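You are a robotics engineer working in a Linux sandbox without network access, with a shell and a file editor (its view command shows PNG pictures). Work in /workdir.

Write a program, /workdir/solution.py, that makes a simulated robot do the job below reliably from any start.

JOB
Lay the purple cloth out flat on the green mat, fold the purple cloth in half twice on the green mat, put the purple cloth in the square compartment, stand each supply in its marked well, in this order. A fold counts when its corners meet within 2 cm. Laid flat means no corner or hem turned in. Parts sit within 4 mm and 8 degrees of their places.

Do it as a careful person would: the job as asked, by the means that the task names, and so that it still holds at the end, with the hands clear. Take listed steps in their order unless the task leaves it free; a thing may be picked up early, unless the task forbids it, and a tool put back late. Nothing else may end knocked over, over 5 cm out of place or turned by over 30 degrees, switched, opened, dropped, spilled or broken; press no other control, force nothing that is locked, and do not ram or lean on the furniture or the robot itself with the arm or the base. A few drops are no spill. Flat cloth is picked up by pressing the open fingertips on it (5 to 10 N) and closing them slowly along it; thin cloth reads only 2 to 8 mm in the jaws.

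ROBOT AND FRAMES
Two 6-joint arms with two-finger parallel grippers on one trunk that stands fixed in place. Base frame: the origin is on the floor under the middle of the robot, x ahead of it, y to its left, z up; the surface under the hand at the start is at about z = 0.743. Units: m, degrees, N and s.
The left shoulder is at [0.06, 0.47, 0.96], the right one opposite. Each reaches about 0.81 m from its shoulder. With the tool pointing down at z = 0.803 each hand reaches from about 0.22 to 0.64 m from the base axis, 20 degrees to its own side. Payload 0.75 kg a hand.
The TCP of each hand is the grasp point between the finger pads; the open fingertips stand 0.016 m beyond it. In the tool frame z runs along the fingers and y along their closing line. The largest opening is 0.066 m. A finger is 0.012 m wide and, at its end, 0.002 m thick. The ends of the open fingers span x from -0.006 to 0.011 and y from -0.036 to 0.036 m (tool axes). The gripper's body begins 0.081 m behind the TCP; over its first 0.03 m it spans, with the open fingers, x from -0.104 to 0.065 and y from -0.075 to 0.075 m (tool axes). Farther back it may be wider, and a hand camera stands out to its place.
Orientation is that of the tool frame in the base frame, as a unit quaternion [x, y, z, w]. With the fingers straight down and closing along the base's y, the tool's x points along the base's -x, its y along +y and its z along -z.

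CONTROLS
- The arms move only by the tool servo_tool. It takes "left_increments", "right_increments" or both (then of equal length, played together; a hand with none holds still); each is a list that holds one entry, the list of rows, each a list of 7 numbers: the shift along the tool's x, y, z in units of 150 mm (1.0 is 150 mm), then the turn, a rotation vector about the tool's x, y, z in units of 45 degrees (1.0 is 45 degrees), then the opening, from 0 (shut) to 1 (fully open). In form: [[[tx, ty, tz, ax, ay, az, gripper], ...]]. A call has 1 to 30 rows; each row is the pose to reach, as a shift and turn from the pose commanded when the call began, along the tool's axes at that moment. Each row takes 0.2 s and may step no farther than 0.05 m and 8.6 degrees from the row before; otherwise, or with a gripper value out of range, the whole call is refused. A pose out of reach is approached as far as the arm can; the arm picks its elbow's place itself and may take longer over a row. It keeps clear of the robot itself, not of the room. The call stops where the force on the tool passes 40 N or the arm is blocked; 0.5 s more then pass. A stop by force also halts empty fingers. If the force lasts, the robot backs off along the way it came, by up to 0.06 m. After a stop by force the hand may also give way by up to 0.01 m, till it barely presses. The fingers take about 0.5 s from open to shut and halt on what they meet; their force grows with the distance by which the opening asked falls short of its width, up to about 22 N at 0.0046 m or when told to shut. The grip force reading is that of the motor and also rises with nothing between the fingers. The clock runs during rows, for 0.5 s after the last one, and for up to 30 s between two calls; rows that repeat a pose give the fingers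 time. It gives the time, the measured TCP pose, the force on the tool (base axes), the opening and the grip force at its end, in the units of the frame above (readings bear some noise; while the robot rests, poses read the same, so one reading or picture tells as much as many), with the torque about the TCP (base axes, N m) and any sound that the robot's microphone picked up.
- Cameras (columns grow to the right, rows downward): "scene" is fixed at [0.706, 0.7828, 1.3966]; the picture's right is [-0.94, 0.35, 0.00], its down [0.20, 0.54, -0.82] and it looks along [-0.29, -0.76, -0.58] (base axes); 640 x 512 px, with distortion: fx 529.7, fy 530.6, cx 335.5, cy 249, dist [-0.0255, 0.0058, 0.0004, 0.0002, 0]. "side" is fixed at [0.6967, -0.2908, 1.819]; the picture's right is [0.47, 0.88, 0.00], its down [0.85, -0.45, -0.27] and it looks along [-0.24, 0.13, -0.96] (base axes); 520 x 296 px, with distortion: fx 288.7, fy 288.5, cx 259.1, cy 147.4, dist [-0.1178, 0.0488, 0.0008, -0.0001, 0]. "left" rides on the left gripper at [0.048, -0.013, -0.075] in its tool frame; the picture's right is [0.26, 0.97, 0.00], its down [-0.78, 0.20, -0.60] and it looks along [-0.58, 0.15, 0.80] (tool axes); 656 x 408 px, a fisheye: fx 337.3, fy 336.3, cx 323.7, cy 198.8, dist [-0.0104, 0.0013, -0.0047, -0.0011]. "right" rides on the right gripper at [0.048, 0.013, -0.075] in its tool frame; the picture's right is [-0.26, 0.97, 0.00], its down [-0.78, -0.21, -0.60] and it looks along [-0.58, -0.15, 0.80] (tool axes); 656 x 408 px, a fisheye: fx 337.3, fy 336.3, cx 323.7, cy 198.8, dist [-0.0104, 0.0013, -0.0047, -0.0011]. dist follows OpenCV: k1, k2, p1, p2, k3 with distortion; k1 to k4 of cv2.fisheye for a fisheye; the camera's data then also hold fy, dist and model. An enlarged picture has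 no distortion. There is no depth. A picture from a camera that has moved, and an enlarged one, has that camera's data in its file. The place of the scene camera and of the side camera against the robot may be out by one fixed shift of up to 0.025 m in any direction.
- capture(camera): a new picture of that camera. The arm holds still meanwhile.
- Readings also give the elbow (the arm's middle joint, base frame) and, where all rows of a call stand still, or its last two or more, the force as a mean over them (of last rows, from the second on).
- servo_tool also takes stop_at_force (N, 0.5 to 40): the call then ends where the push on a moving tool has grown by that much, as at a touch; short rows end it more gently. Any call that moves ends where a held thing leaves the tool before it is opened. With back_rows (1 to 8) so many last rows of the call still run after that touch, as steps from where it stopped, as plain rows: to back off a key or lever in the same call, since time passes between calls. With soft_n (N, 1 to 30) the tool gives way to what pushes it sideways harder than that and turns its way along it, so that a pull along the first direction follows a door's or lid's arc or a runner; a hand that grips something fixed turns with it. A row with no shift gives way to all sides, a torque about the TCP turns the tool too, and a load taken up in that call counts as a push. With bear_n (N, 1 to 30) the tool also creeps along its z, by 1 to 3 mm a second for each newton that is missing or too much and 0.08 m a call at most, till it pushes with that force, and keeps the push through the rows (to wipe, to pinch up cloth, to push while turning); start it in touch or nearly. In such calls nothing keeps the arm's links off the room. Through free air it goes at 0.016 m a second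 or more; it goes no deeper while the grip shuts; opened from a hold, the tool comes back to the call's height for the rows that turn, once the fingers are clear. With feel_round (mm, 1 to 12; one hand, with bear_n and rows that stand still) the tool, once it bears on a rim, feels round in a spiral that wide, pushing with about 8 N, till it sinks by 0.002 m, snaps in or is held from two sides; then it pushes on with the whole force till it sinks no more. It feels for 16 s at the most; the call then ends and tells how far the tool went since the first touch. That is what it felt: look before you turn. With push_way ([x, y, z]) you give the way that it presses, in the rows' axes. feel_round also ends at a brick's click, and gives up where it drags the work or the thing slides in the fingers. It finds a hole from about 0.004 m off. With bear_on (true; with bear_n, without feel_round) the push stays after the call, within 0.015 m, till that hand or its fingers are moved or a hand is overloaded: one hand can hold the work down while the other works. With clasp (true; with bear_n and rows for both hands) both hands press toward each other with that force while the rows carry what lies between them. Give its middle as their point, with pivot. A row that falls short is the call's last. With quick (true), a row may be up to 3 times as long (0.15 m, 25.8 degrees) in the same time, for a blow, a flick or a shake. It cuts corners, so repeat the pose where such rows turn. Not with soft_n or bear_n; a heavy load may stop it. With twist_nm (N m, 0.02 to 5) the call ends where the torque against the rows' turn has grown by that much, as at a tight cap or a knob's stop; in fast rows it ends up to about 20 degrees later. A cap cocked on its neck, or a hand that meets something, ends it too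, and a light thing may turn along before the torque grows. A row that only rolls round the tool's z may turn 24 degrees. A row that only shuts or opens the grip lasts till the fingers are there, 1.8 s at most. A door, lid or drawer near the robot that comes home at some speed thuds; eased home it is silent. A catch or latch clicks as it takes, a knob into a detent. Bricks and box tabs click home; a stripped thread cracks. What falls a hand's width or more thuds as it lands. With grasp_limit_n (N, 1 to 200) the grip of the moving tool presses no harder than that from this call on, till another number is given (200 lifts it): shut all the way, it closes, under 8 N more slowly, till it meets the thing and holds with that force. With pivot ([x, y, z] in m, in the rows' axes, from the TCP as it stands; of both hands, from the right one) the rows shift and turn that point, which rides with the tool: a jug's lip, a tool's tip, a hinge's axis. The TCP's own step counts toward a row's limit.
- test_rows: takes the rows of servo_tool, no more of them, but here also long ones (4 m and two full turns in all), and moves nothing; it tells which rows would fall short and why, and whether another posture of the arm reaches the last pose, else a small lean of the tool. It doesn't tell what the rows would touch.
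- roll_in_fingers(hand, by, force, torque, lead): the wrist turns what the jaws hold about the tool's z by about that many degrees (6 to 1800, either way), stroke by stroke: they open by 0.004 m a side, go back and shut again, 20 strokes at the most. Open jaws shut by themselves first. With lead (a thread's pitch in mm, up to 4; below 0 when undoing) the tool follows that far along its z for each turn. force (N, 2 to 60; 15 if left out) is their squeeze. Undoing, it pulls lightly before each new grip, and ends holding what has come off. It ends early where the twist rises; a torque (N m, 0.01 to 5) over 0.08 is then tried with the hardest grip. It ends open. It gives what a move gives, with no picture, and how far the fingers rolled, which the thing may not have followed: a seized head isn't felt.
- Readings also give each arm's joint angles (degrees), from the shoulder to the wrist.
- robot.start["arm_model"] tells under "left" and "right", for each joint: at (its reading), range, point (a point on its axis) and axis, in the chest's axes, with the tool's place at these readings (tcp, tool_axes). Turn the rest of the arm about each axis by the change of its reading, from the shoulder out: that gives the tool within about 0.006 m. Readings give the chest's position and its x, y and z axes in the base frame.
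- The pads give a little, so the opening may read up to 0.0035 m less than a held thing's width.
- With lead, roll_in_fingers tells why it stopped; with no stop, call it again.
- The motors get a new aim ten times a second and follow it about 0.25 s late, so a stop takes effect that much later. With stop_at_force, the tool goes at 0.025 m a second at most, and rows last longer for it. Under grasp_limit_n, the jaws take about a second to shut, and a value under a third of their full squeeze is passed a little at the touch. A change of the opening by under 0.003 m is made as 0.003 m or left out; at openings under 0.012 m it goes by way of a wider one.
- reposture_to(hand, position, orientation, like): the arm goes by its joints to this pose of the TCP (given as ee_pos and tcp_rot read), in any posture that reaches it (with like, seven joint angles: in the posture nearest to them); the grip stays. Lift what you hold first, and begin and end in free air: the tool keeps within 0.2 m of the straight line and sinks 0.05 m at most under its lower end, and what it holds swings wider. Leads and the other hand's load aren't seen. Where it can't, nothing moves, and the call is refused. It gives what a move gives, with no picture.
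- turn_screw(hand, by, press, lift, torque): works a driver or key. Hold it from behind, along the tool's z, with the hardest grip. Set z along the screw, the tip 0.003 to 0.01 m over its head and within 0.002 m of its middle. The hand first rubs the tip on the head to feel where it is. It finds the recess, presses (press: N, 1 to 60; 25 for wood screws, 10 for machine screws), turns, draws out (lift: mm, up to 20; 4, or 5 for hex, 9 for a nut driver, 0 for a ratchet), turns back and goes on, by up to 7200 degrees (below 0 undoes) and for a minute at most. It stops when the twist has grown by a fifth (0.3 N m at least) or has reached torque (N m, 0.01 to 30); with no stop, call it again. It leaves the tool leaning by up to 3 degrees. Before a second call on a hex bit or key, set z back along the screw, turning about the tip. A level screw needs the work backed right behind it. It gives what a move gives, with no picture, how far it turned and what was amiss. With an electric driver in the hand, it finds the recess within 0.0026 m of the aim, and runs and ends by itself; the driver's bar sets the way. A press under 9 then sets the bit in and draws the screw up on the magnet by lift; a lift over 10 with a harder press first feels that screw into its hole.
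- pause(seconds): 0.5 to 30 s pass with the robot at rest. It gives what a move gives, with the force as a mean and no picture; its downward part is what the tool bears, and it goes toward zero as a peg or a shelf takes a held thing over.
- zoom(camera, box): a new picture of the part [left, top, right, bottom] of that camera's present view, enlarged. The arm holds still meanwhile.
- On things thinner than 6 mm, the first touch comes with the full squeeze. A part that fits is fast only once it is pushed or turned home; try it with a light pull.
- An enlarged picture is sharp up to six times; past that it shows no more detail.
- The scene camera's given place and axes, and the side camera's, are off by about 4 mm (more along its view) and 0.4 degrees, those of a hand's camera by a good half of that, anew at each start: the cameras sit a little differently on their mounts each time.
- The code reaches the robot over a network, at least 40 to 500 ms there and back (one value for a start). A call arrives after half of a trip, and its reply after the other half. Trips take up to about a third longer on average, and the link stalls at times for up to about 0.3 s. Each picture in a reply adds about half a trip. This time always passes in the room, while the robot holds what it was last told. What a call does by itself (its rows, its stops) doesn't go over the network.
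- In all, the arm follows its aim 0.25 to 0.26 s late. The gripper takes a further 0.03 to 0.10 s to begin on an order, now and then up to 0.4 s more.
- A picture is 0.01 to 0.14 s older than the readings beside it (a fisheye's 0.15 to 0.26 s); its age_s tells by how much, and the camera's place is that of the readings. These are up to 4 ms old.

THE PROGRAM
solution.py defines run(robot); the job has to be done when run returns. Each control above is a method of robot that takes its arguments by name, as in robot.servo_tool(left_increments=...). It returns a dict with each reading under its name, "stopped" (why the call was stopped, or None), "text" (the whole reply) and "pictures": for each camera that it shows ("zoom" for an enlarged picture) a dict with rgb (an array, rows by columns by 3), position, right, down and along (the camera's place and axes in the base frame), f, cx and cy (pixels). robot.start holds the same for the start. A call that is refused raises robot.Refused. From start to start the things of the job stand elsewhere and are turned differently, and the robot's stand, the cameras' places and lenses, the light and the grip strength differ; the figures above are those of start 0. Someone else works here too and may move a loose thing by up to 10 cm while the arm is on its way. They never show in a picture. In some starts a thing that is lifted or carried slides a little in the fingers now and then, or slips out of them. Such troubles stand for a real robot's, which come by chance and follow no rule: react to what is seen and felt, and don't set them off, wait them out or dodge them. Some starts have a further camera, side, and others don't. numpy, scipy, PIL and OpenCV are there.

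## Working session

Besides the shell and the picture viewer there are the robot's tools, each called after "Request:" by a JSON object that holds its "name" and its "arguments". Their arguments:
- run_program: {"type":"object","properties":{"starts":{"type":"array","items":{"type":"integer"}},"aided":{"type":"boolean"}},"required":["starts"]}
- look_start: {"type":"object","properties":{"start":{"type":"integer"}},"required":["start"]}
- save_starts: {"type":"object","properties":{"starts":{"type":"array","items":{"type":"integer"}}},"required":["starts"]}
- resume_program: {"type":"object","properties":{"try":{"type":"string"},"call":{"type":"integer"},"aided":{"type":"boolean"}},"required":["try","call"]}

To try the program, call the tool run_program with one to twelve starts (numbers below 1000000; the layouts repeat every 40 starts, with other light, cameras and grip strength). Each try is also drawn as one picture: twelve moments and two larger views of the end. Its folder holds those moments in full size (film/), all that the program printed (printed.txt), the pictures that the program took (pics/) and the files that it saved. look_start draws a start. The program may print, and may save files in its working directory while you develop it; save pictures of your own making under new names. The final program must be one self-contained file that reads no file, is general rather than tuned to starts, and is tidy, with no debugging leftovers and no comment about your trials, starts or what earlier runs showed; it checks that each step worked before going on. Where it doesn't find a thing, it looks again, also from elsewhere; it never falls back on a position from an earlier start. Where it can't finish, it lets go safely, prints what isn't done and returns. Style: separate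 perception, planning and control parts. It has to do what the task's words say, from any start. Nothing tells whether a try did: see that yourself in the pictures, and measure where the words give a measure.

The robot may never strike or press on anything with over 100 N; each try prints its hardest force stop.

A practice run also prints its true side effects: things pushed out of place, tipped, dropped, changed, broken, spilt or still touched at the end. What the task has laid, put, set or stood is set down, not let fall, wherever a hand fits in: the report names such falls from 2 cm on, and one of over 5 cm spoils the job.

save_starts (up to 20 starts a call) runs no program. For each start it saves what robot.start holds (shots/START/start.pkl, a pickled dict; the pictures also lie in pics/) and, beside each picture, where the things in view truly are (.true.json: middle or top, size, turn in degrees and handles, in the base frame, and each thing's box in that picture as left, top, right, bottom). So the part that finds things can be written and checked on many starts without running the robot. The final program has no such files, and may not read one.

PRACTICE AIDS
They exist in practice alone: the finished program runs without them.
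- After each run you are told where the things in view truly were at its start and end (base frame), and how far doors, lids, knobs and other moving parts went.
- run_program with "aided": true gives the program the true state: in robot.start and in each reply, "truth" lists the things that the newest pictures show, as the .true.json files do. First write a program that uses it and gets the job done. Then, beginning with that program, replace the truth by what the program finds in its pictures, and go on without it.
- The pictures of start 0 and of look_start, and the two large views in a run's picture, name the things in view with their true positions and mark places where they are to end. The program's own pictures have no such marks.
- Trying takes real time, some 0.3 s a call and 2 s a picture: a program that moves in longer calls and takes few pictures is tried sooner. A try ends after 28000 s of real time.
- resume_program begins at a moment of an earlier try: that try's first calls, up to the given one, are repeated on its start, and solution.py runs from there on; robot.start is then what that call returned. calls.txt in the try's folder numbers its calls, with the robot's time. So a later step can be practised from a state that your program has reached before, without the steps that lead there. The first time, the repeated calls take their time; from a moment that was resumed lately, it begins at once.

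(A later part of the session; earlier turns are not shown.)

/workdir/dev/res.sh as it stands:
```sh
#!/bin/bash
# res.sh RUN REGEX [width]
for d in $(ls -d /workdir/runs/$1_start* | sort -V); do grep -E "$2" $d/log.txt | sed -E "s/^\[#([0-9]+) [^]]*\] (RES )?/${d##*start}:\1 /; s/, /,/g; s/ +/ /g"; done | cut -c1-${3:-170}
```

```bash
cd /workdir/dev; cat src/60_rig.py; sed -n 1,35p src/50_cloth_plan.py; sed -n 225,351p src/50_cloth_plan.py
```

```text
# ======================================================================================
# Control: motion and cameras
# ======================================================================================

ROW_SHIFT = 0.049
ROW_TURN = math.radians(8.4)
CALL_ROWS = 30
EMPTY_GAP = 0.0007
LARGEST_SHORTFALL = 0.07
JOINT_FRICTION = np.radians([0.15, 0.0, 0.5, 0.25, 0.3, 0.3])
FRICTION_PER_METRE = np.radians([0.0, 2.6, 0.0, 0.0, 0.0, 0.0])
JOINT_DROOP = np.radians([0.0, 0.45, 0.0, 0.0, 0.0, 0.0])
DROOP_PER_METRE = np.radians([0.0, -2.7, 0.0, 0.0, 0.0, 0.0])
JOINT_STIFFNESS = np.array([150.0, 500.0, 420.0, 40.0, 80.0, 40.0])
USUAL_POSTURE = [0.0, 0.0, 0.0, 90.0, 0.0, 80.0, 0.0]


class Rig:
    """Moves the fingertips to true poses in the table frame and takes corrected pictures.

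    The table frame is the base frame, turned about the mat's middle to lie square with the mat.
    """

    def __init__(self, robot):
        self.robot = robot
        self.state = robot.start
        self.fixed = [c for c in ("scene", "side") if c in robot.start["pictures"]]
        self.gain = {}
        self.camera_fix = {c: np.eye(4) for c in self.fixed}
        self.opening = {h: float(np.clip(self.state[h + "_opening"], 0, FULL_OPENING)) for h in HANDS}
        self.droop = {h: JOINT_DROOP.copy() for h in HANDS}
        self.adrift = set()
        self.set_frame(np.eye(4))
        self.command = {h: self.base_reading(h) for h in HANDS}

    def set_frame(self, frame):
        self.frame = frame
        start = self.robot.start
        chest = frame @ pose(start["chest position"], np.array(start["chest axes"]).T)
        self.arms = {h: Arm(start["arm_model"][h], chest) for h in HANDS}

    # ---- readings

    def base_reading(self, hand):
        return pose(self.state[hand + "_ee_pos"], Rotation.from_quat(self.state[hand + "_tcp_rot"]).as_matrix())

    def reading(self, hand):
        return self.frame @ self.base_reading(hand)

    def tips(self, hand):
        return self.arms[hand].tips_at(self.reading(hand))

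    def place(self, hand):
        return self.tips(hand)[:3, 3]

    def gap(self, hand):
        return self.state[hand + "_opening"]

    def force(self, hand):
        return self.frame[:3, :3] @ self.state.get(hand + "_mean force", self.state[hand + "_force"])

    # ---- motion

    def pause(self, seconds=0.5):
        self.state = self.robot.pause(seconds=seconds)

    def commands_for(self, hand, path, rest):
        """Base-frame commands that lead the joints by their friction and droop along a fingertip path."""
        arm, before, commands = self.arms[hand], self.reading(hand), []
        for tips in path:
            aim = arm.reading_for(tips)
            jacobian, lever = arm.jacobian(aim), length((aim[:3, 3] - arm.shoulder)[:2])
            friction = JOINT_FRICTION + FRICTION_PER_METRE * lever
            droop = self.droop[hand] + DROOP_PER_METRE * lever
            travel = np.linalg.lstsq(jacobian, twist_between(before, aim), rcond=0.01)[0]
            commands.append(nudge(jacobian @ (friction * np.tanh(2 * travel / friction) + droop), aim[:3, 3]) @ aim)
            before = aim
        if rest:
            commands += [commands[-1], nudge(jacobian @ droop, before[:3, 3]) @ before]
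        return [np.linalg.inv(self.frame) @ c for c in commands]

    def split(self, rows):
        """Rows of (command, opening) by hand, divided so that each step is within the limits."""
        steps, before = [], self.command
        for row in rows:
            moves = {h: twist_between(before[h], command) for h, (command, _) in row.items()}
            parts = int(max(max(length(m[:3]) / ROW_SHIFT, length(m[3:]) / ROW_TURN) for m in moves.values())) + 1
            steps += [{h: (nudge(moves[h] * part / parts, before[h][:3, 3]) @ before[h], row[h][1]) for h in row}
                      for part in range(1, parts + 1)]
            before = {h: row[h][0] for h in row}
        return steps

    def send(self, commands, opening, **options):
        """Play base-frame commands with an opening or one a row, for all or by hand. Slips do not end them."""
        if not isinstance(opening, dict):
            opening = {} if opening is None else dict.fromkeys(commands, opening)
        widths = {h: np.atleast_1d(opening.get(h, self.opening[h])) for h in commands}
        rows = [{h: (command, widths[h][min(k, len(widths[h]) - 1)]) for h, command in zip(commands, row)}
                for k, row in enumerate(zip(*commands.values()))]
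        rows, stalls = self.split(rows), 0
        while rows:
            increments, count = {}, len(rows)
            for h in commands:
                origin, listed = np.linalg.inv(self.command[h]), []
                for row in rows[:CALL_ROWS]:
                    self.command[h], self.opening[h] = row[h]
                    step = origin @ self.command[h]
                    listed.append([*(step[:3, 3] / 0.15), *(np.degrees(turn_vector(step[:3, :3])) / 45),
                                   np.clip(self.opening[h] / FULL_OPENING, 0, 1)])
                increments[h + "_increments"] = [np.array(listed).tolist()]
            self.state = self.robot.servo_tool(**increments, **options)
            rows = self.split(rows[self.rows_played(commands):])
            stalls += len(rows) >= count
            if stalls > 2:
                raise Setback("an arm cannot go on")

    def rows_played(self, hands):
        """How many rows of the last call are done with; raises Setback if the arms met an obstacle."""
        text = self.state["text"]
        ended = re.search(r"(?:stopped in|as far as the arm can:) row (\d+)", text)
        if not ended and not self.state["stopped"]:
            return CALL_ROWS
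        self.command.update({h: self.base_reading(h) for h in hands})
        self.adrift.update(hands)
        if self.state["stopped"]:
            if not ended or "held thing left" not in text:
                raise Setback("an arm met an obstacle")
            return max(int(ended.group(1)) - 1, 1)
        if max(map(float, re.findall(r"short by ([\d.]+) m", text)), default=0.0) > LARGEST_SHORTFALL:
            raise Setback("a place is out of reach")
        return int(ended.group(1))

    def reposture(self, hand, tips):
        """Go by the joints to a pose in free air; after that the commanded pose is known exactly."""
        command = self.commands_for(hand, [tips], True)[-1]
        try:
            self.state = self.robot.reposture_to(hand=hand, position=command[:3, 3].tolist(), like=USUAL_POSTURE,
                                                 orientation=Rotation.from_matrix(command[:3, :3]).as_quat().tolist())
        except self.robot.Refused:
            return
        self.command[hand] = self.base_reading(hand) if self.state["stopped"] else command
        self.adrift.discard(hand)

    def follow(self, paths, opening=None, rest=False, **options):
        """Play fingertip paths of equal length, one pose a row. With `rest` the arms end without drift."""
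        self.send({h: self.commands_for(h, path, rest) for h, path in paths.items()}, opening, **options)

    def route(self, stops, pace=0.045):
        """Paths through each hand's list of poses, the hands passing their n-th poses together."""
        paths = {h: [self.tips(h)] for h in stops}
        for leg in zip(*stops.values()):
            moves = [twist_between(paths[h][-1], t) for h, t in zip(stops, leg)]
            count = int(max(max(length(m[:3]) / pace, length(m[3:]) / (0.92 * ROW_TURN)) for m in moves)) + 1
            for h, t in zip(stops, leg):
                paths[h] += self.arms[h].straight_way(paths[h][-1], t, count)
        return {h: path[1:] for h, path in paths.items()}

    def go(self, stops, opening=None, pace=0.045, rest=False, **options):
        """Move through free air; coming to rest also teaches how far the joints droop."""
        self.follow(self.route(stops, pace), opening, rest, **options)
        if rest and not self.state["stopped"] and "out of reach" not in self.state["text"]:
            for h, poses in stops.items():
                self.droop[h] += 0.7 * np.clip(self.joint_error(h, poses[-1]), -0.04, 0.04)

    def joint_error(self, hand, tips):
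        aim = self.arms[hand].reading_for(tips)
        return np.linalg.lstsq(self.arms[hand].jacobian(aim), twist_between(self.reading(hand), aim), rcond=0.01)[0]

    def settle(self, goals, tolerance, tries=3):
        """Correct the hands' poses until their fingertips are within the tolerance."""
        for _ in range(tries):
            if all(length(self.place(h) - t[:3, 3]) < tolerance for h, t in goals.items()):
                break
            self.go({h: [t] for h, t in goals.items()}, rest=True)

    def work(self, twists, opening=None, **options):
        """Play twists about the fingertips from the present commands, one a row, as for pressing or gripping."""
        back = np.linalg.inv(self.frame)
        self.send({h: [back @ nudge(twist, self.place(h)) @ self.frame @ self.command[h] for twist in rows]
                   for h, rows in twists.items()}, opening, **options)

    def push(self, shifts, opening=None, **options):
        """Play a shift, or one a row, from the present commands."""
        self.work({h: np.pad(np.atleast_2d(rows), ((0, 0), (0, 3))) for h, rows in shifts.items()}, opening, **options)

    def grip(self, hands, opening, **options):
        self.push({h: np.zeros((np.size(opening), 3)) for h in hands}, opening, **options)

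    def lead(self, hand, tips):
        """The twist about the fingertips by which the command now lies beyond the one that rests at this pose."""
        resting = self.frame @ self.commands_for(hand, [tips], True)[-1]
        return twist_between(tips, self.frame @ self.command[hand] @ np.linalg.inv(resting) @ tips)

    def give(self, hand, force):
        """The twist of the command that makes the soft joints press down so much harder at the fingertips."""
        jacobian = self.arms[hand].jacobian(self.reading(hand))
        return jacobian @ (-jacobian[2] * force / JOINT_STIFFNESS)

    # ---- pictures

    def develop(self, camera, picture):
        view = View(picture, self.frame)
        fix = self.camera_fix[camera] if camera in self.fixed else self.arms[camera].correction(self.reading(camera))
        view.pose = fix @ view.nominal
        if self.gain.get(camera) is None:
            self.gain[camera] = colour_gain(view)
        if self.gain[camera] is not None:
            view.rgb = view.rgb * self.gain[camera]
        return view

    def first_view(self, camera):
        return self.develop(camera, self.robot.start["pictures"][camera])

    def look(self, camera):
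        return self.develop(camera, self.robot.capture(camera=camera)["pictures"][camera])

    def look_at(self, camera, points):
        """A fixed camera's picture, enlarged to the part that holds the points."""
        whole = self.first_view(camera)
        pixels = whole.project(points)
        low = np.clip(pixels.min(0), 0, whole.size - 40)
        high = np.clip(pixels.max(0), low + 40, whole.size)
        box = [int(v) for v in (*low, *high)]
        return self.develop(camera, self.robot.zoom(camera=camera, box=box)["pictures"]["zoom"])


def holding(rig, hands):
    return all(rig.opening[h] == 0.0 and rig.gap(h) > EMPTY_GAP for h in hands)


def parking_pose(rig, hand):
    arm = rig.arms[hand]
    return pose(at_height(arm.shoulder + 0.30 * heading(8 * SIDE[hand]), MAT_Z + 0.26), tool_axes())


def park(rig, hands=HANDS):
    """Raise the hands and swing them out of the fixed cameras' view of the mat."""
    stops = {}
    for h in hands:
        raised = at_height(rig.place(h), max(rig.place(h)[2], MAT_Z + 0.13))
        yaw, lean = yaw_and_lean(rig.tips(h)[:3, :3])
        stops[h] = [rig.arms[h].reaching(raised, yaw, length(lean)), parking_pose(rig, h)]
    if stops:
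        with contextlib.suppress(Setback):
            rig.go(stops)
    for h in rig.adrift.intersection(hands):
        rig.reposture(h, parking_pose(rig, h))


def recover(rig, mat, why):
    """After a setback: set down on the mat whatever the hands still hold, let go and park them."""
    print(f"Setback: {why}.")
    setback(why)  #D
    full = [h for h in HANDS if holding(rig, [h])]
    for h in set(HANDS).difference(full):
        park(rig, [h])
    if full:
        stops = {}
        for h in full:
            here, yaw = rig.place(h), yaw_and_lean(rig.tips(h)[:3, :3])[0]
            there, high = mat + [-0.05, 0.1 * SIDE[h], 0.03], max(here[2], MAT_Z + 0.09)
            if (np.abs(here - mat)[:2] < MAT_HALF - 0.02).all():
                there[:2], high = here[:2], here[2]
            stops[h] = [rig.arms[h].reaching(p, yaw) for p in (at_height(here, high), at_height(there, high), there)]
        holds = [reachable(rig.arms, dict(zip(full, poses))) for poses in zip(*stops.values())]
        with contextlib.suppress(Setback):
            rig.go({h: [hold[h] for hold in holds] for h in full}, pace=0.03)
        rig.grip(full, max(rig.gap(h) for h in full) + 0.02)
        park(rig, full)
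# ======================================================================================
# Planning: holds on the cloth and the ways to lay it
# ======================================================================================
# A hold is a dict from hand to fingertip pose.
#
# In a nip one fingertip presses on the cloth `bite` inside its edge, and the other sweeps up to it along
# `way`: the hem then stands up flat between the jaws. `tips` is the level pose with the tips on the edge.
# A sweep is the reverse: the inner fingertip pins the cloth while the other one strokes it flat up to the edge.
Nip = collections.namedtuple("Nip", "tips way bite layers step")

# A move to unfold the cloth: its kind ("trail" by one tip, "hem" by two corners, or "skew" by a corner and an edge),
# the area that the cloth covered before, and whether it is drawn down away from the robot.
Move = collections.namedtuple("Move", "kind area outward")

NIP_BITE = 0.022
CREASE_BITE = 0.031
FINGER_STEP = {1: 0.0009, 4: 0.003}
FLAP = 0.016
FARTHEST_HANG = 0.72
LEAST_MATCH = 0.8
CORNER_LIMIT = 0.018

# A fold: the layers pinched up, each hand's distance from its end of the crease, the height of the ridge in the jaws,
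# the hands' roll as they lay it down, and their steps of letting go. The first crease is stroked flat; the second
# one is left turned up a little, so that a finger can later sweep it up without shifting the layers.
Fold = collections.namedtuple("Fold", "layers insets ridge roll leaving")
FIRST_FOLD = Fold(1, (0.017, 0.017), 0.016, -18.0, ((0.012, 0.002, 0.0), (0.02, 0.006, 0.002), (0.028, 0.012, 0.008),
                                                    (0.034, 0.02, 0.02), (0.034, 0.03, 0.05)))
SECOND_FOLD = Fold(2, (0.02, 0.015), 0.028, 0.0, [(width, 0.0, 0.0) for width in np.linspace(0.008, 0.044, 6)])


def work_centre(mat):
    """The place on the mat for the open cloth that both arms reach best."""
    return np.array([np.clip(0.46, mat[0] - 0.022, mat[0] + 0.026), mat[1] + 0.02, MAT_Z])


def is_open(shape):
    """Whether the cloth lies so nearly square that smoothing may do the rest."""
    return shape.area > 0.85 * CLOTH_SIDE ** 2 and shape.sides().min() > 0.28 and shape.faults()[0].max() < 0.032


def is_flat(shape, slack=0.0):
    """Whether no corner or hem is turned in. A corner that merely curls up looks short too, but stays pointed."""
    blunt, wavy = shape.faults()
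    blunt += 0.3 * np.maximum(shape.tip_widths() - 0.02, 0.0)
    return shape.sides().min() > 0.324 - slack and blunt.max() < 0.0105 + slack and wavy.max() < 0.0065 + slack


def is_folded(shape, layers, slack):
    """Whether the outline is that of so many layers whose corners meet; layers that are askew enlarge it."""
    wanted = CLOTH_SIDE / np.array([2, 2, layers / 2, layers / 2])
    excess = np.sort(shape.sides()) - wanted
    return excess.min() > -0.008 - slack and excess.max() < 0.017 + slack and np.max(shape.faults()) < 0.016 + slack


def corner_spread(shape, flat):
    """How far apart the corners of the twice folded cloth lie: the top one, and those that stick out under it."""
    corners, top, match = shape.top_corner(flat)
    if match < LEAST_MATCH or not is_folded(shape, 4, 0.01):
        return np.inf
    ways = unit(corners[[3, 1]] - corners[0])
    tips = [shape.outline[(shape.outline @ (ways[k] + 0.45 * ways[1 - k])).argmin()] for k in (0, 1)]
    points = np.array(tips + [top, top + 0.004 * ways[0]])
    return length(points[:, None] - points).max()


def rough_spots(shape, held_corners=()):
    """(point, inward, bite) of the sweeps that lay out turned or raised corners and hems."""
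    corners, (blunt, wavy), sides = shape.quadrangle(), shape.faults(), shape.sides()
    spots = []
    for k, corner in enumerate(corners):
        if k in held_corners or blunt[k] > 0.0065 or (not held_corners and min(sides[k - 1], sides[k]) < 0.325):
            spots.append((corner, unit(corners.mean(0) - corner), blunt[k]))
        hem = np.linspace(corner, corners[(k + 1) % 4], 40)[4:-4]
        missing = -shape.depth(hem)
        if missing.max() > 0.005 + 0.003 * bool(held_corners):
            spots.append((hem[missing.argmax()], across(unit(hem[-1] - hem[0])), missing.max()))
    return [(at_height(point, MAT_Z), inward, np.clip(2 * missing + 0.022, 0.045, 0.075)) for point, inward, missing in spots]


def sweep_turns(arms, spots):
    """The nips for sweeping the spots, for both hands at once where they have room."""
    queues = {h: [] for h in HANDS}
    for point, inward, bite in spots:
        options = {h: nip_options(arms[h], point, inward, bite) for h in HANDS}
        able = [h for h in HANDS if options[h]]
        if able:
            hand = min(able, key=lambda h: options[h][0][0] - 2 * SIDE[h] * point[1])
            queues[hand].append(options[hand])
    turns = []
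    for pair in itertools.zip_longest(*queues.values()):
        both = all(pair) and best_pair(arms, [options[:4] for options in pair])
        turns += [both] if both else [{h: options[0][1]} for h, options in zip(HANDS, pair) if options]
    return turns


def crease_ends(shape, layers):
    """The ends of the next crease, for the left and the right hand."""
    corners = np.roll(shape.quadrangle(), 1 - layers, 0)
    return (corners[:2] + corners[:1:-1]) / 2


def facing_hold(arms, left, right, insets):
    """The hold inside the ends of a line on the mat, with the jaws closing across it, as upright as can be; or None."""
    line = at_height(unit(left - right), 0.0)
    for tilts in sorted(itertools.product(range(0, 43, 2), range(-10, 43, 2)), key=lambda pair: pair[0] ** 2 + 3 * pair[1] ** 2):
        hold = {h: pose(at_height(end, MAT_Z) - SIDE[h] * line * inset, tool_axes(bearing(-line), SIDE[h] * tilt))
                for h, end, inset, tilt in zip(HANDS, (left, right), insets, tilts)}
        if room_between(arms, hold) > HAND_ROOM + 0.005 and all(arms[h].manages(hold[h]) for h in HANDS):
            return hold
    return None


def strip_centre(arms, mat):
    """The place for the once folded cloth where the hands best reach the middles of its near and far edges."""
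    def margin(centre, tilts):
        near, far = (pose(centre + [x, 0.0, 0.0], tool_axes(0.0, tilt)) for x, tilt in zip((-0.066, 0.069), tilts))
        return min(arms["left"].slack(arms["left"].wrist(near)), arms["right"].slack(arms["right"].wrist(far)),
                   arms["left"].room_from_platform(near) - PLATFORM_ROOM)

    return max((mat + [x, y, 0.0] for x in np.arange(-0.11, 0.05, 0.01) for y in np.arange(-0.04, 0.041, 0.005)),
               key=lambda centre: margin(centre, (24.0, 4.0)))


def rolled(arms, hold, degrees):
    """The hold with the fingertips swung away from the robot by so much, or by as much more as the reach demands."""
    for angle in np.arange(degrees, 61.0, 2.0):
        poses = {h: swung(tips, 0.0, angle) for h, tips in hold.items()}
        if all(arms[h].slack(arms[h].wrist(tips)) >= -0.002 for h, tips in poses.items()):
            break
    return poses


def sliding_course(arm, start, goal, swing):
    """Poses with level fingertips that go from start to goal and turn by so many degrees, leaning the least."""
    yaw, shares = arm.azimuth((start + goal) / 2) - swing / 2, np.linspace(0, 1, 8 + int(abs(swing) / 5))
    for tilt in range(0, 43, 3):
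        course = [pose(start + share * (goal - start), tool_axes(yaw + share * swing, tilt)) for share in shares]
        if all(map(arm.manages, course)):
            return course
    raise Setback("the cloth is out of reach")


def hauling_hold(arms, shape, bench):
    """A hold for pinching the cloth wherever it lies: deep inside its outline and on even ground."""
    places = shape.grid.xy[::5, ::5].reshape(-1, 2)
    for place in places[np.argsort(-shape.depth(places))[:(shape.depth(places) > 0.02).sum()]]:
        hand, ground = HANDS[int(place[1] < bench.mat[1])], bench.ground(Grid(place, 0.045, 0.005).xy)
        tips = arms[hand].level_pose(at_height(place, ground.max()), arms[hand].azimuth(place)) if np.ptp(ground) < 0.004 else None
        if tips is not None:
            return {hand: tips}
    raise Setback("the cloth is out of reach")


def shear_of(corners):
    """How far the opposite edges of a nearly square quadrangle are shifted against each other."""
    return (length(corners[0] - corners[2]) - length(corners[1] - corners[3])) / math.sqrt(2)


def skew_of(corners):
    """By how many degrees a quadrangle is turned from lying square with the table."""
    return bearing(corners[2] + corners[3] - corners[0] - corners[1] - across(corners[0] + corners[3] - corners[1] - corners[2]))
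```

```bash
cd /workdir/dev; for r in 052 055 057; do ./res.sh $r "RES +(shear|smoothed|released|evened|flat)" 260 | sed -E 's/smoothed.*shear/sm shear/' | awk '/released/{print prev " | " $0; next} /evened/{print "      " $0} {prev=$0}'; done
```

```text
360:188 shear -3 -9 [[5,3,3,2],[2,2,3,3]] [338,336,329,328] | 360:209 released [[1,-4,4,1],[5,-11,20,1]]
      360:243 evened 22 [[6,10,8],[-9,-6,1],[-6,-8,1],[10,4,1]]
361:95 shear 5 5 [[0,0,4,4],[3,3,2,2]] [333,335,335,333] | 361:116 released [[-1,2,4,1],[0,5,9,1]]
      361:145 evened 36 [[0,3,6],[-18,-16,1],[11,5,5],[8,7,3]]
      361:182 evened 29 [[10,4,10],[-11,-15,12],[2,5,6],[-1,6,5]]
364:145 sm shear 2 4 | 364:164 released [[-1,8,9,1],[1,1,9,1]]
      364:200 evened 22 [[4,4,12],[-11,-8,2],[1,0,3],[6,5,1]]
      364:237 evened 26 [[13,4,13],[-9,-7,6],[-3,0,7],[-2,2,3]]
      364:241 evened 26 [[13,4,13],[-9,-7,6],[-3,0,7],[-2,2,3]]
365:98 shear 3 8 [[3,7,3,3],[3,2,2,2]] [335,336,338,336] | 365:116 released [[0,10,5,1],[-3,3,6,1]]
      365:145 evened 49 [[6,5,6],[-27,-19,1],[7,4,3],[13,9,1]]
366:178 shear -3 -14 [[6,4,5,2],[2,2,2,2]] [337,337,337,336] | 366:195 released [[2,-3,3,1],[6,-14,23,2]]
      366:225 evened 20 [[2,6,8],[4,4,1],[-10,-10,5],[5,1,1]]
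      366:260 evened 29 [[9,7,9],[9,5,3],[-13,-10,17],[-5,-1,3]]
367:121 shear 2 5 [[2,2,2,3],[2,3,2,2]] [337,336,339,337] | 367:141 released [[2,5,11,1],[-3,1,3,1]]
      367:173 evened 16 [[2,4,13],[-2,4,1],[-2,-7,2],[3,0,1]]
      367:213 evened 28 [[18,2,16],[-2,3,6],[-8,-5,5],[-7,1,3]]
      367:217 evened 28 [[18,2,16],[-2,3,6],[-8,-5,5],[-7,1,3]]
369:96 sm shear 2 2 | 369:118 released [[18,-4,3,1],[-4,-8,9,10]]
      369:149 evened 19 [[-3,-5,9],[4,11,1],[-3,-6,1],[2,0,1]]
      369:182 evened 35 [[21,4,9],[3,9,3],[-11,-7,5],[-12,-5,3]]
370:194 sm shear 3 0 | 370:213 released [[-3,2,8,1],[1,1,6,5]]
      370:244 evened 40 [[4,6,12],[-20,-18,1],[5,5,3],[11,8,2]]
373:127 shear -3 -7 [[4,3,3,3],[2,3,2,2]] [337,335,334,335] | 373:150 released [[-1,-5,4,1],[2,-6,15,3]]
      373:180 evened 19 [[0,5,7],[2,2,3],[-9,-9,1],[6,2,1]]
      373:216 evened 28 [[7,9,10],[8,4,8],[-12,-11,7],[-3,-1,3]]
      373:220 evened 28 [[7,9,10],[8,4,8],[-12,-11,7],[-3,-1,3]]
374:157 shear 4 16 [[4,6,4,7],[2,2,3,7]] [335,334,336,335] | 374:176 released [[13,13,19,1],[2,4,4,1]]
      374:208 evened 42 [[13,-8,21],[-24,-12,1],[6,7,13],[6,13,4]]
379:151 shear -4 -12 [[5,1,2,1],[3,2,3,2]] [336,333,334,333] | 379:172 released [[-1,-5,3,1],[5,-10,20,1]]
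      379:201 evened 13 [[-2,2,7],[-2,-1,3],[-4,-3,1],[8,3,1]]
      379:236 evened 30 [[18,9,13],[-3,-5,8],[-7,-2,6],[-7,-1,3]]
400:204 sm shear 0 -8 | 400:225 released [[1,-4,6,1],[1,-10,26,2]]
401:161 shear 4 5 [[1,1,6,6],[2,3,3,3]] [334,335,337,332] | 401:182 released [[0,6,7,1],[-4,11,12,10]]
      401:213 evened 26 [[-1,-5,12],[-11,-8,1],[4,3,2],[8,10,4]]
401:342 sm shear 0 -3 | 401:360 released [[5,-13,1,1],[-4,-10,8,1]]
403:134 shear 5 14 [[5,9,4,3],[2,2,2,2]] [339,334,336,338] | 403:151 released [[13,16,18,4],[0,2,2,1]]
      403:178 evened 29 [[7,-13,19],[-15,-3,3],[4,6,5],[5,9,3]]
405:138 shear -2 -8 [[2,1,5,4],[3,2,3,2]] [332,332,338,337] | 405:158 released [[-3,-5,9,8],[2,-7,17,1]]
      405:182 evened 49 [[-15,6,7],[-8,2,8],[-7,2,1],[31,-11,1]]
      405:214 evened 16 [[-1,4,17],[2,0,15],[-1,-1,5],[-1,-4,3]]
408:83 sm shear 2 3 | 408:101 released [[-3,6,3,1],[1,3,5,1]]
      408:126 evened 30 [[-5,-4,5],[-12,-10,1],[6,4,6],[11,9,1]]
410:124 sm shear 1 2 | 410:142 released [[1,12,16,1],[-1,4,4,4]]
      410:170 evened 26 [[-3,-5,18],[-12,-4,1],[4,1,1],[11,9,1]]
410:354 shear -3 -7 [[4,5,7,4],[3,2,2,3]] [337,334,336,334] | 410:373 released [[4,-4,3,1],[0,-5,4,1]]
      410:406 evened 35 [[0,5,6],[2,5,1],[-14,-16,3],[12,6,1]]
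411:108 sm shear 2 5 | 411:129 released [[3,9,17,1],[-1,3,8,7]]
      411:160 evened 27 [[2,5,18],[-18,0,1],[7,-4,2],[9,-2,1]]
411:257 sm shear 3 1 | 411:278 released [[-5,11,7,1],[19,8,1,1]]
      411:307 evened 123 [[35,56,4],[-32,-46,4],[-26,-51,-2],[24,42,3]]
411:465 sm shear 3 -3 | 411:486 released [[1,2,17,1],[-1,-3,4,1]]
413:81 shear 4 5 [[1,1,2,3],[2,3,2,2]] [334,335,335,335] | 413:102 released [[-2,6,3,1],[0,4,12,1]]
      413:132 evened 23 [[-1,2,5],[-12,-5,1],[5,-2,3],[8,4,1]]
      413:164 evened 21 [[9,1,9],[-10,-5,7],[1,0,5],[0,4,3]]
416:176 shear -2 -3 [[3,2,3,3],[2,2,2,2]] [337,334,335,336] | 416:196 released [[1,-3,6,4],[-2,-6,8,1]]
      416:222 evened 25 [[2,7,7],[3,6,5],[-12,-14,2],[7,2,1]]
417:106 shear 1 3 [[0,1,4,3],[2,3,2,5]] [331,335,336,334] | 417:128 released [[-2,6,8,6],[0,1,15,1]]
      417:158 evened 47 [[3,8,9],[-15,-11,7],[-7,-17,1],[19,20,1]]
417:298 sm shear 0 -5 | 417:318 released [[2,-6,20,7],[5,-6,11,5]]
      417:345 evened 35 [[-8,-5,24],[-4,-7,9],[-4,3,1],[15,8,1]]
      417:374 evened 27 [[2,-5,27],[5,-6,16],[-3,5,5],[-3,6,3]]
419:115 shear 1 3 [[2,2,3,4],[3,2,2,3]] [336,340,340,332] | 419:136 released [[-2,3,8,1],[-6,1,8,1]]
      419:166 evened 31 [[-5,2,8],[-16,-7,1],[8,-1,1],[13,5,2]]
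419:270 sm shear -1 3 | 419:292 released [[-3,-2,5,1],[-9,4,9,9]]
      419:321 evened 23 [[-8,1,4],[-4,2,1],[-1,-8,1],[14,5,4]]
      419:350 evened 22 [[12,1,12],[-2,-1,18],[-6,-9,17],[-4,10,6]]
367:177 sm shear -2 -10 | 367:197 released [[1,-1,2,1],[-2,-6,10,1]]
      367:222 evened 37 [[4,9,7],[3,5,1],[-17,-19,3],[9,6,1]]
403:107 sm shear 5 7 | 403:128 released [[0,9,10,1],[-2,4,3,1]]
      403:152 evened 45 [[3,-1,15],[-22,-18,1],[8,7,8],[11,12,4]]
405:127 shear 0 6 [[1,6,4,4],[2,2,2,2]] [335,338,336,334] | 405:145 released [[3,14,16,2],[9,9,2,2]]
405:231 sm shear -5 -16 | 405:249 released [[-12,-16,6,1],[7,-17,17,5]]
406:114 shear -2 -7 [[2,2,11,6],[2,3,3,2]] [338,337,338,338] | 406:135 released [[-1,-4,3,1],[2,-1,17,1]]
      406:156 evened 21 [[-1,6,5],[1,3,4],[-7,-12,5],[7,3,1]]
      406:186 evened 25 [[12,6,10],[-1,2,8],[-7,-10,14],[-5,1,3]]
408:113 shear 2 1 [[7,2,2,2],[3,2,2,2]] [336,334,337,336] | 408:135 released [[-1,6,11,1],[-1,-3,14,1]]
      408:168 evened 52 [[4,3,12],[-23,-24,1],[6,8,6],[13,13,3]]
410:228 shear 1 5 [[1,0,3,5],[2,2,3,2]] [326,332,334,331] | 410:249 released [[-1,6,7,1],[-2,5,9,6]]
411:102 shear 4 5 [[2,2,5,5],[2,3,3,2]] [336,334,336,333] | 411:120 released [[-2,6,3,1],[2,6,5,6]]
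      411:142 evened 105 [[26,47,3],[-29,-38,-10],[-20,-46,-17],[23,38,5]]
411:210 sm shear 3 0 | 411:231 released [[-16,11,1,3],[2,5,11,1]]
      411:257 evened 101 [[20,46,1],[-23,-45,-3],[-10,-21,0],[14,20,1]]
413:115 sm shear 3 7 | 413:134 released [[-1,2,4,1],[2,4,4,1]]
      413:157 evened 30 [[-3,-1,9],[-16,-9,1],[9,4,8],[10,6,1]]
      413:201 evened 22 [[6,3,10],[-11,-7,3],[7,4,8],[-2,0,3]]
417:250 shear -4 -7 [[2,3,6,2],[4,3,3,2]] [337,335,336,334] | 417:268 released [[-1,-8,7,6],[1,-5,3,1]]
419:96 shear 5 8 [[1,5,3,3],[3,2,3,2]] [335,336,338,336] | 419:113 released [[1,7,10,1],[-2,4,2,1]]
      419:136 evened 39 [[5,15,4],[-25,-10,1],[6,-5,1],[13,1,1]]
```

```bash
cd /workdir/dev; for r in 052 055 057; do ./res.sh $r "RES +(shear|smoothed)" 260 | sed -E 's/smoothed.*shear/sm shear/' | sed -E 's/ \[\[.*//' | awk '!/sm shear/{print prev " | " $0} {prev=$0}'; done; cat src/30_cloth_view.py
```

```text
360:177 sm shear -6 -12 | 360:188 shear -3 -9
361:87 sm shear 10 10 | 361:95 shear 5 5
365:86 sm shear 6 12 | 365:98 shear 3 8
366:170 sm shear -6 -15 | 366:178 shear -3 -14
367:112 sm shear 7 9 | 367:121 shear 2 5
373:115 sm shear -5 -9 | 373:127 shear -3 -7
374:148 sm shear 9 19 | 374:157 shear 4 16
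379:140 sm shear -6 -14 | 379:151 shear -4 -12
401:149 sm shear 5 8 | 401:161 shear 4 5
403:125 sm shear 15 24 | 403:134 shear 5 14
405:126 sm shear -5 -10 | 405:138 shear -2 -8
410:344 sm shear -7 -11 | 410:354 shear -3 -7
413:72 sm shear 8 11 | 413:81 shear 4 5
416:164 sm shear -7 -6 | 416:176 shear -2 -3
416:446 sm shear -6 -10 | 416:457 shear -3 -6
417:95 sm shear 6 5 | 417:106 shear 1 3
419:102 sm shear 7 7 | 419:115 shear 1 3
365:212 sm shear 8 15 | 365:225 shear 5 14
405:113 sm shear 5 10 | 405:127 shear 0 6
406:90 sm shear -18 -17 | 406:102 shear -6 -10
406:102 shear -6 -10 | 406:114 shear -2 -7
408:102 sm shear 8 4 | 408:113 shear 2 1
410:217 sm shear 7 8 | 410:228 shear 1 5
411:93 sm shear 7 9 | 411:102 shear 4 5
417:239 sm shear -7 -9 | 417:250 shear -4 -7
419:84 sm shear 11 13 | 419:96 shear 5 8
# ======================================================================================
# Perception: the cloth
# ======================================================================================

CLOTH_SIDE = 0.33
OUTLINE_STEP = 0.002


def cloth_masks(view):
    """Where a picture shows the cloth, and where a dark part of the robot hides the table."""
    red, blue, bright = view.tints()
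    purple = morph((blue > 0.28) & (red > -0.05) & (red < blue + 0.1), cv2.MORPH_OPEN, 1)
    petal = (bright > 95) & (blue > -0.08) & (red > -0.15) & (red < 0.45)
    leaf = (red < 0.02) & (blue < red - 0.25)
    grain = (view.eye[2] - MAT_Z) / view.focal[0]
    cloth = purple | (petal & (ndimage.distance_transform_edt(~purple) * grain < 0.010))
    cloth = morph(cloth | (leaf & morph(cloth, cv2.MORPH_CLOSE, min(0.008 / grain, 20))), cv2.MORPH_CLOSE, 2)
    red, blue, bright = view.tints(1.5)
    dark = ~cloth & (red > -0.15) & (bright < np.where(blue > -0.22, 110, 55))
    return cloth, morph(morph(dark, cv2.MORPH_OPEN, 3), cv2.MORPH_DILATE, 4)


def evenly_spaced(loop, step):
    closed = np.vstack([loop, loop[:1]])
    run = np.append(0.0, np.cumsum(length(np.diff(closed, axis=0))))
    marks = np.arange(0.0, run[-1], step)
    return np.column_stack([np.interp(marks, run, closed[:, k]) for k in (0, 1)])


class Silhouette:
    """The cloth's shape from above, each part taken from the steepest view that shows it."""

    def __init__(self, views, centre, half, z):
        self.grid = Grid(centre, half, 0.001)
        points = at_height(self.grid.xy, z)
        vote, petals, total = np.zeros((3, *points.shape[:2]))
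        for view in views:
            cloth, hidden = cloth_masks(view)
            says = view.from_above(np.where(hidden, 0.0, 2.0 * cloth - 1), points) * unit(view.eye - points)[..., 2] ** 6
            vote, total = vote + says, total + np.abs(says)
            petals += view.from_above(view.rgb[..., 1] > 0.7 * view.rgb[..., 2], points) * says.clip(0.0)
        self.petals = petals / (total + 1e-9)
        loops = outlines(morph(morph(vote > 0, cv2.MORPH_CLOSE, 4), cv2.MORPH_OPEN, 1))
        self.mask = np.zeros(vote.shape, np.uint8)
        cv2.fillPoly(self.mask, [loop.astype(np.int32) for loop in loops[:1]], 1)
        self.area = self.mask.sum() * self.grid.step ** 2
        self.found = self.area > 0.002
        if self.found:
            self.centre = self.grid.xy[self.mask > 0].mean(0)
            loop = ndimage.gaussian_filter1d(self.grid.place(loops[0][::-1]), 1.0, axis=0, mode="wrap")
            self.outline = evenly_spaced(loop, OUTLINE_STEP)
            self.depths = (ndimage.distance_transform_edt(self.mask)
                           - ndimage.distance_transform_edt(1 - self.mask)) * self.grid.step

    def depth(self, xy):
        """How far inside the outline the points lie."""
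        return sample(self.depths, self.grid.cell(np.atleast_2d(xy)))

    def entry(self, xy, inward):
        """Where a line through the point enters the cloth."""
        line = xy + np.arange(-0.04, 0.16, 0.001)[:, None] * inward
        return line[(self.depth(line) > 0).argmax()]

    def along(self, index, distance=0.0):
        """The outline's point at that distance anticlockwise from the given one."""
        return self.outline[(index + int(round(distance / OUTLINE_STEP))) % len(self.outline)]

    def angles(self, scale):
        """The inner angle at each point of the outline, in degrees."""
        every = np.arange(len(self.outline))
        ahead, behind = (self.along(every, d) - self.outline for d in (scale, -scale))
        return np.degrees(np.arctan2((across(ahead) * behind).sum(1), (ahead * behind).sum(1))) % 360

    def tips(self):
        """Indices of the outline's pointed places."""
        angles = (self.angles(0.016) + self.angles(0.036)) / 2
        return np.flatnonzero((angles == ndimage.minimum_filter1d(angles, 21, mode="wrap")) & (angles < 150))

    def stretch(self, first, last):
        """The outline from one index anticlockwise to another."""
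        return self.along(first + np.arange((last - first) % len(self.outline) + 1))

    def quadrangle(self):
        """The corners of four straight edges fitted to the outline: near left, near right, far right, far left."""
        corners = cv2.boxPoints(cv2.minAreaRect((self.outline * 1000).astype(np.float32))).astype(float) / 1000
        for _ in range(2):
            inward = across(unit(np.roll(corners, -1, 0) - corners))
            nearest = ((self.outline[:, None] - corners) * inward).sum(-1).argmin(1)
            if np.bincount(nearest, minlength=4).min() < 8:
                break
            lines = np.array([cv2.fitLine(self.outline[nearest == k] * 1000, cv2.DIST_HUBER, 1.0, 0.01, 0.001)[:, 0]
                              for k in range(4)], float)
            normals = across(lines[:, :2])
            if np.abs((normals * inward).sum(1)).min() < 0.95:
                break
            offsets = (normals * lines[:, 2:]).sum(1) / 1000
            corners = np.array([np.linalg.solve(normals[[k - 1, k]], offsets[[k - 1, k]]) for k in range(4)])
        return np.roll(corners, -int(unit(np.roll(corners, -1, 0) - corners)[:, 1].argmin()), 0)

    def sides(self):
        corners = self.quadrangle()
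        return length(np.roll(corners, -1, 0) - corners)

    def faults(self):
        """For each corner of the quadrangle and each edge after it: how far the outline strays from it."""
        corners = self.quadrangle()
        edges = [np.abs(self.depth(np.linspace(corners[k], corners[(k + 1) % 4], 40)[4:-4])).max() for k in range(4)]
        return length(self.outline[:, None] - corners).min(0), np.array(edges)

    def tip_widths(self):
        """How wide the outline is just behind its farthest point toward each corner of the quadrangle."""
        corners, widths = self.quadrangle(), []
        for outward in unit(corners - corners.mean(0)):
            reach = self.outline @ outward
            widths.append(np.ptp(self.outline[reach > reach.max() - 0.005] @ across(outward)))
        return np.array(widths)

    def print_from(self, corner, way, low, high):
        """The cloth's print in a square from low to high, along `way` from a corner and to the left of it."""
        steps = np.arange(low, high, self.grid.step)
        places = corner + steps[None, :, None] * way + steps[:, None, None] * across(way)
        return sample(blur(self.petals, 1.5), self.grid.cell(places))

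    def top_corner(self, flat):
        """Find the flat cloth's near right corner, which folding brings to the top, by the print round it.

        Gives the quadrangle from the open corner on, that corner's place, and how well the print matches.
        """
        corners, known = self.quadrangle(), flat.quadrangle()
        whole, part = (flat.print_from(known[1], unit(known[2] - known[1]), 0.004, size) for size in (0.125, 0.075))

        def match(patch, k, skew):
            way = heading(bearing(corners[(k + 1) % 4] - corners[k]) + skew)[:2]
            seen = self.print_from(corners[k], way, -0.008, 0.045 + len(patch) * self.grid.step)
            _, score, _, cell = cv2.minMaxLoc(cv2.matchTemplate(seen, patch, cv2.TM_CCOEFF_NORMED))
            return score, k, corners[k] + (np.array(cell) * self.grid.step - 0.012) @ [way, across(way)]

        first = max(itertools.product(range(4), (-8, -4, 0, 4, 8)), key=lambda guess: match(whole, *guess)[0])[0]
        score, _, place = max((match(part, first, skew) for skew in range(-14, 15, 2)), key=lambda found: found[0])
        return np.roll(corners, -first, 0), place, score

    def agrees_with(self, view, point, reach=0.07):
        """Whether a hand's picture shows the cloth round the point where this silhouette has it."""
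        places = Grid(point, reach, 0.003).xy.reshape(-1, 2)
        pixels = view.project(at_height(places, point[2] + 0.003))
        cloth, hidden = (sample(mask, pixels) > 0.5 for mask in cloth_masks(view))
        depth = self.depth(places)
        telling = view.shows(pixels) & ~hidden & (np.abs(depth) > 0.012)
        return (cloth != (depth > 0))[telling].sum() <= 0.2 * telling.sum()


def edge_offset(view, point, inward, reach=0.03):
    """How far from the point, along `inward`, a hand's picture has the cloth's edge; or None."""
    cloth, hidden = cloth_masks(view)
    steps, found = np.arange(-reach, reach, 0.0005), []
    for aside in np.linspace(-0.006, 0.006, 5):
        pixels = view.project(point + aside * np.cross(inward, UP) + steps[:, None] * inward)
        first = (sample(cloth, pixels, 0.0) > 0.5).argmax()
        if first > 3 and sample(hidden, pixels[first - 3:first], 1.0).max() < 0.5:
            found.append(steps[first])
    return np.median(found) if found else None
```

```bash
cd /workdir/dev; grep -E "RES" ../runs/055_start405/log.txt | cut -c1-90 | awk 'NR%4==0' | tail -22; tail -2 ../runs/055_start405/log.txt | cut -c1-200; for d in ../runs/055_start* ../runs/057_start*; do grep -E "RES +seen" $d/log.txt | cut -c1-34 | tr '\n' ' '; echo; done; grep -n "class Bench" -A28 src/*.py; head -30 src/10_geometry.py; grep -n "time" harness.py | head
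```

```text
[#46 58s r185] RES 0 after trail: area 0.53 open 0.52 corners(mm, mat) [[-129, -128, 1], [
[#71 105s r346] RES nipped [('l', 2.1, 22, 23), ('r', 0.0, 22, 0)]
[#94 147s r493] RES 3 after hem: area 0.95 open 0.9 corners(mm, mat) [[-148, -118, 12], [-
[#138 221s r678] RES   shear -2 -8 [[2, 1, 5, 4], [3, 2, 3, 2]] [332, 332, 338, 337]
[#149 237s r724] RES  shut1 [2.7, 2.5] z [2, 1] along [-152, 150, 150, -150] lat [-170, -1
[#158 252s r816] RES tilts [24, 4] [376, -61, 743]
[#175 278s r957] RES  hang2 [4.0, 3.2] z [182, 181] along [-13, -6, 10, 33] lat [86, 83, 8
[#185 300s r1085] RES left over -90 [-26, 18] [170, 170, 170, 171]
[#198 322s r1182] RES top 21
[#213 344s r1307] RES seen 8 [3, 3] 0.94 [170, 172, 166, 169] [[4, 4, 3, 2], [2, 2, 2, 2]]
[#217 344s r1314] RES survey ribbon roll [0.94, 0.88] [0, 1, 0]
[#244 397s r1401] RES entered glue pot depth 11 tilt 2 0.93 true 11 1 [ 3. -0. -4.] {'r': 
[#282 460s r1522] RES slip? ribbon roll 0.92 0.8 err [1, 1, -3] 8
[#302 489s r1588] RES seated? ribbon roll [0, -3, 0] 0.35 true [-1, 1, 10] 21
[#326 523s r1660] RES slip? ribbon roll 0.95 4.8 err [0, 3, 0] 4
[#344 549s r1717] RES SETBACK an arm met an obstacle ['stow_supply', 'stand_in_well', 'ent
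[#351 560s r1743] RES survey foam ball [0.79] [2, 3, 0]
[#384 625s r1850] RES entered pin tube depth 11 tilt 1 0.98 true 11 1 [ 2.  1. -2.] {'r': 
[#418 684s r1946] RES seated? thread bobbin [0, -1, 0] 0.9 true [-1, -1, 0] 0
[#453 746s r2054] RES survey ribbon roll [0.08, 0.08] None
[#471 780s r2111] RES slip? ribbon roll 0.93 0.8 err [1, 1, -1] 1
[#480 793s r2137] RES seated? ribbon roll [1, 0, 0] 0.97 true [0, -1, 0] 0
[#481 797s r2141] END

[#212 335s r1373] RES seen 25 [10, 
[#177 299s r1240] RES seen 25 [5,  
[#181 300s r1080] RES seen 5 [1, 3 [#213 344s r1307] RES seen 8 [3, 3 

[#125 205s r776] RES seen 27 [6, 1 
[#169 272s r1141] RES seen 29 [0,  [#405 690s r2829] RES seen 32 [13, 
[#159 246s r995] RES seen 19 [15,  [#306 499s r1966] RES seen 1000 [1 
[#131 216s r887] RES seen 17 [11,  [#163 260s r1107] RES seen 23 [22, 
[#221 407s r1455] RES seen 30 [15, 
[#157 259s r1062] RES seen 28 [20, [#344 599s r2267] RES seen 15 [1,  [#373 648s r2478] RES seen 11 [5,  
[#165 260s r1033] RES seen 19 [13, [#320 511s r2031] RES seen 6 [-2,  [#349 553s r2194] RES seen 20 [19, 


[#221 370s r1208] RES seen 1000 [2 
[#151 250s r834] RES seen 1000 [23 

[#155 265s r830] RES seen 5 [3, 2] [#185 309s r987] RES seen 29 [21,  
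[#167 256s r901] RES seen 1000 [31 

[#141 214s r691] RES seen 1000 [19 [#256 415s r1303] RES seen 1000 [4 
[#156 270s r964] RES seen 20 [11,  [#200 334s r1193] RES seen 25 [19, 

[#135 223s r757] RES seen 1000 [30 
src/55_supply_plan.py:10:class Bench:
src/55_supply_plan.py-11-    """What is known of the mat, the case and the supplies that still wait for their wells."""
src/55_supply_plan.py-12-
src/55_supply_plan.py-13-    def __init__(self, mat, case):
src/55_supply_plan.py-14-        self.mat, self.case = mat, case
src/55_supply_plan.py-15-        self.waiting = list(SUPPLIES)
src/55_supply_plan.py-16-        self.stances = {}
src/55_supply_plan.py-17-        self.disproved = collections.defaultdict(list)
src/55_supply_plan.py-18-
src/55_supply_plan.py-19-    def ground(self, places):
src/55_supply_plan.py-20-        """The height of what lies under each place."""
src/55_supply_plan.py-21-        local = carry(np.linalg.inv(self.case), at_height(places, RIM_Z))[..., :2]
src/55_supply_plan.py-22-        areas = ((local - COMPARTMENT[:2], COMPARTMENT_HALF), (local - [0.11, 0.0], [0.155, 0.111]),
src/55_supply_plan.py-23-                 (places[..., :2] - self.mat[:2], MAT_HALF))
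src/55_supply_plan.py-24-        return np.select([(np.abs(offsets) < half).all(-1) for offsets, half in areas],
src/55_supply_plan.py-25-                         [RIM_Z + COMPARTMENT[2] + 0.006, RIM_Z, MAT_Z], TABLE_Z)
src/55_supply_plan.py-26-
src/55_supply_plan.py-27-    def places_for(self, supply, centre, half):
src/55_supply_plan.py-28-        """The places on a part of the table where the supply may still be."""
src/55_supply_plan.py-29-        places = Grid(centre, half, 0.0045).xy.reshape(-1, 2)
src/55_supply_plan.py-30-        for taken in self.disproved[supply] + list(self.stances.values()):
src/55_supply_plan.py-31-            places = places[length(places - taken.centre[:2]) > 0.025]
src/55_supply_plan.py-32-        for other in set(SUPPLIES).difference(self.waiting):
src/55_supply_plan.py-33-            places = places[length(places - well_of(self.case, other)[:2]) > 0.025]
src/55_supply_plan.py-34-        low, high = self.mat[:2] + WORK_AREA
src/55_supply_plan.py-35-        return places[((places > low) & (places < high)).all(1) & (places[:, 0] > PLATFORM_FRONT + 0.02)]
src/55_supply_plan.py-36-
src/55_supply_plan.py-37-
src/55_supply_plan.py-38-def handover_place(mat):
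import collections
import contextlib
import itertools
import math
import re

import cv2
import numpy as np
from scipy import ndimage
from scipy.spatial.transform import Rotation

# ======================================================================================
# Geometry
# ======================================================================================

HANDS = ("left", "right")
SIDE = {"left": 1.0, "right": -1.0}
UP = np.array([0.0, 0.0, 1.0])

MAT_Z = 0.743
TABLE_Z = MAT_Z - 0.003
MAT_HALF = np.array([0.20, 0.22])
MAT_MARGIN = 0.015
MAT_CELL = 0.02


class Setback(Exception):
    """A step cannot be completed."""


4:import os, pickle, time, traceback
6:_T0 = time.time()
8:    with open("log.txt", "a") as f: print("[#%d %.0fs r%.0f]" % (SPY.n, SPY.time, time.time() - _T0), *a, file=f)
11:        self.robot = robot; self.start = dict(robot.start); self.Refused = robot.Refused; self.n = 0; self.time = 0; self.truth = {}; self.entries = []; self.mat = None
15:        self.time = r.get("time", self.time)
19:            if time.time() - _T0 > globals().get("DEADLINE", 2400): raise TimeoutError("practice time limit")
21:            extra = [l for l in r["text"].split("\n") if l and not l.startswith(("time", "left_", "right_", "chest", "stops so", "taken")) and "joints allow" not in l and " times;" not in l]
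84:            if "left_ee_pos" in r and abs(r["time"] - SPY.start["time"]) < 2.0 and length(np.array(r["left_ee_pos"]) - SPY.start["left_ee_pos"]) < 0.002:
88:    raise Exception("no checkpoint for %s in %s" % (SPY.start["time"], os.getcwd()))
```

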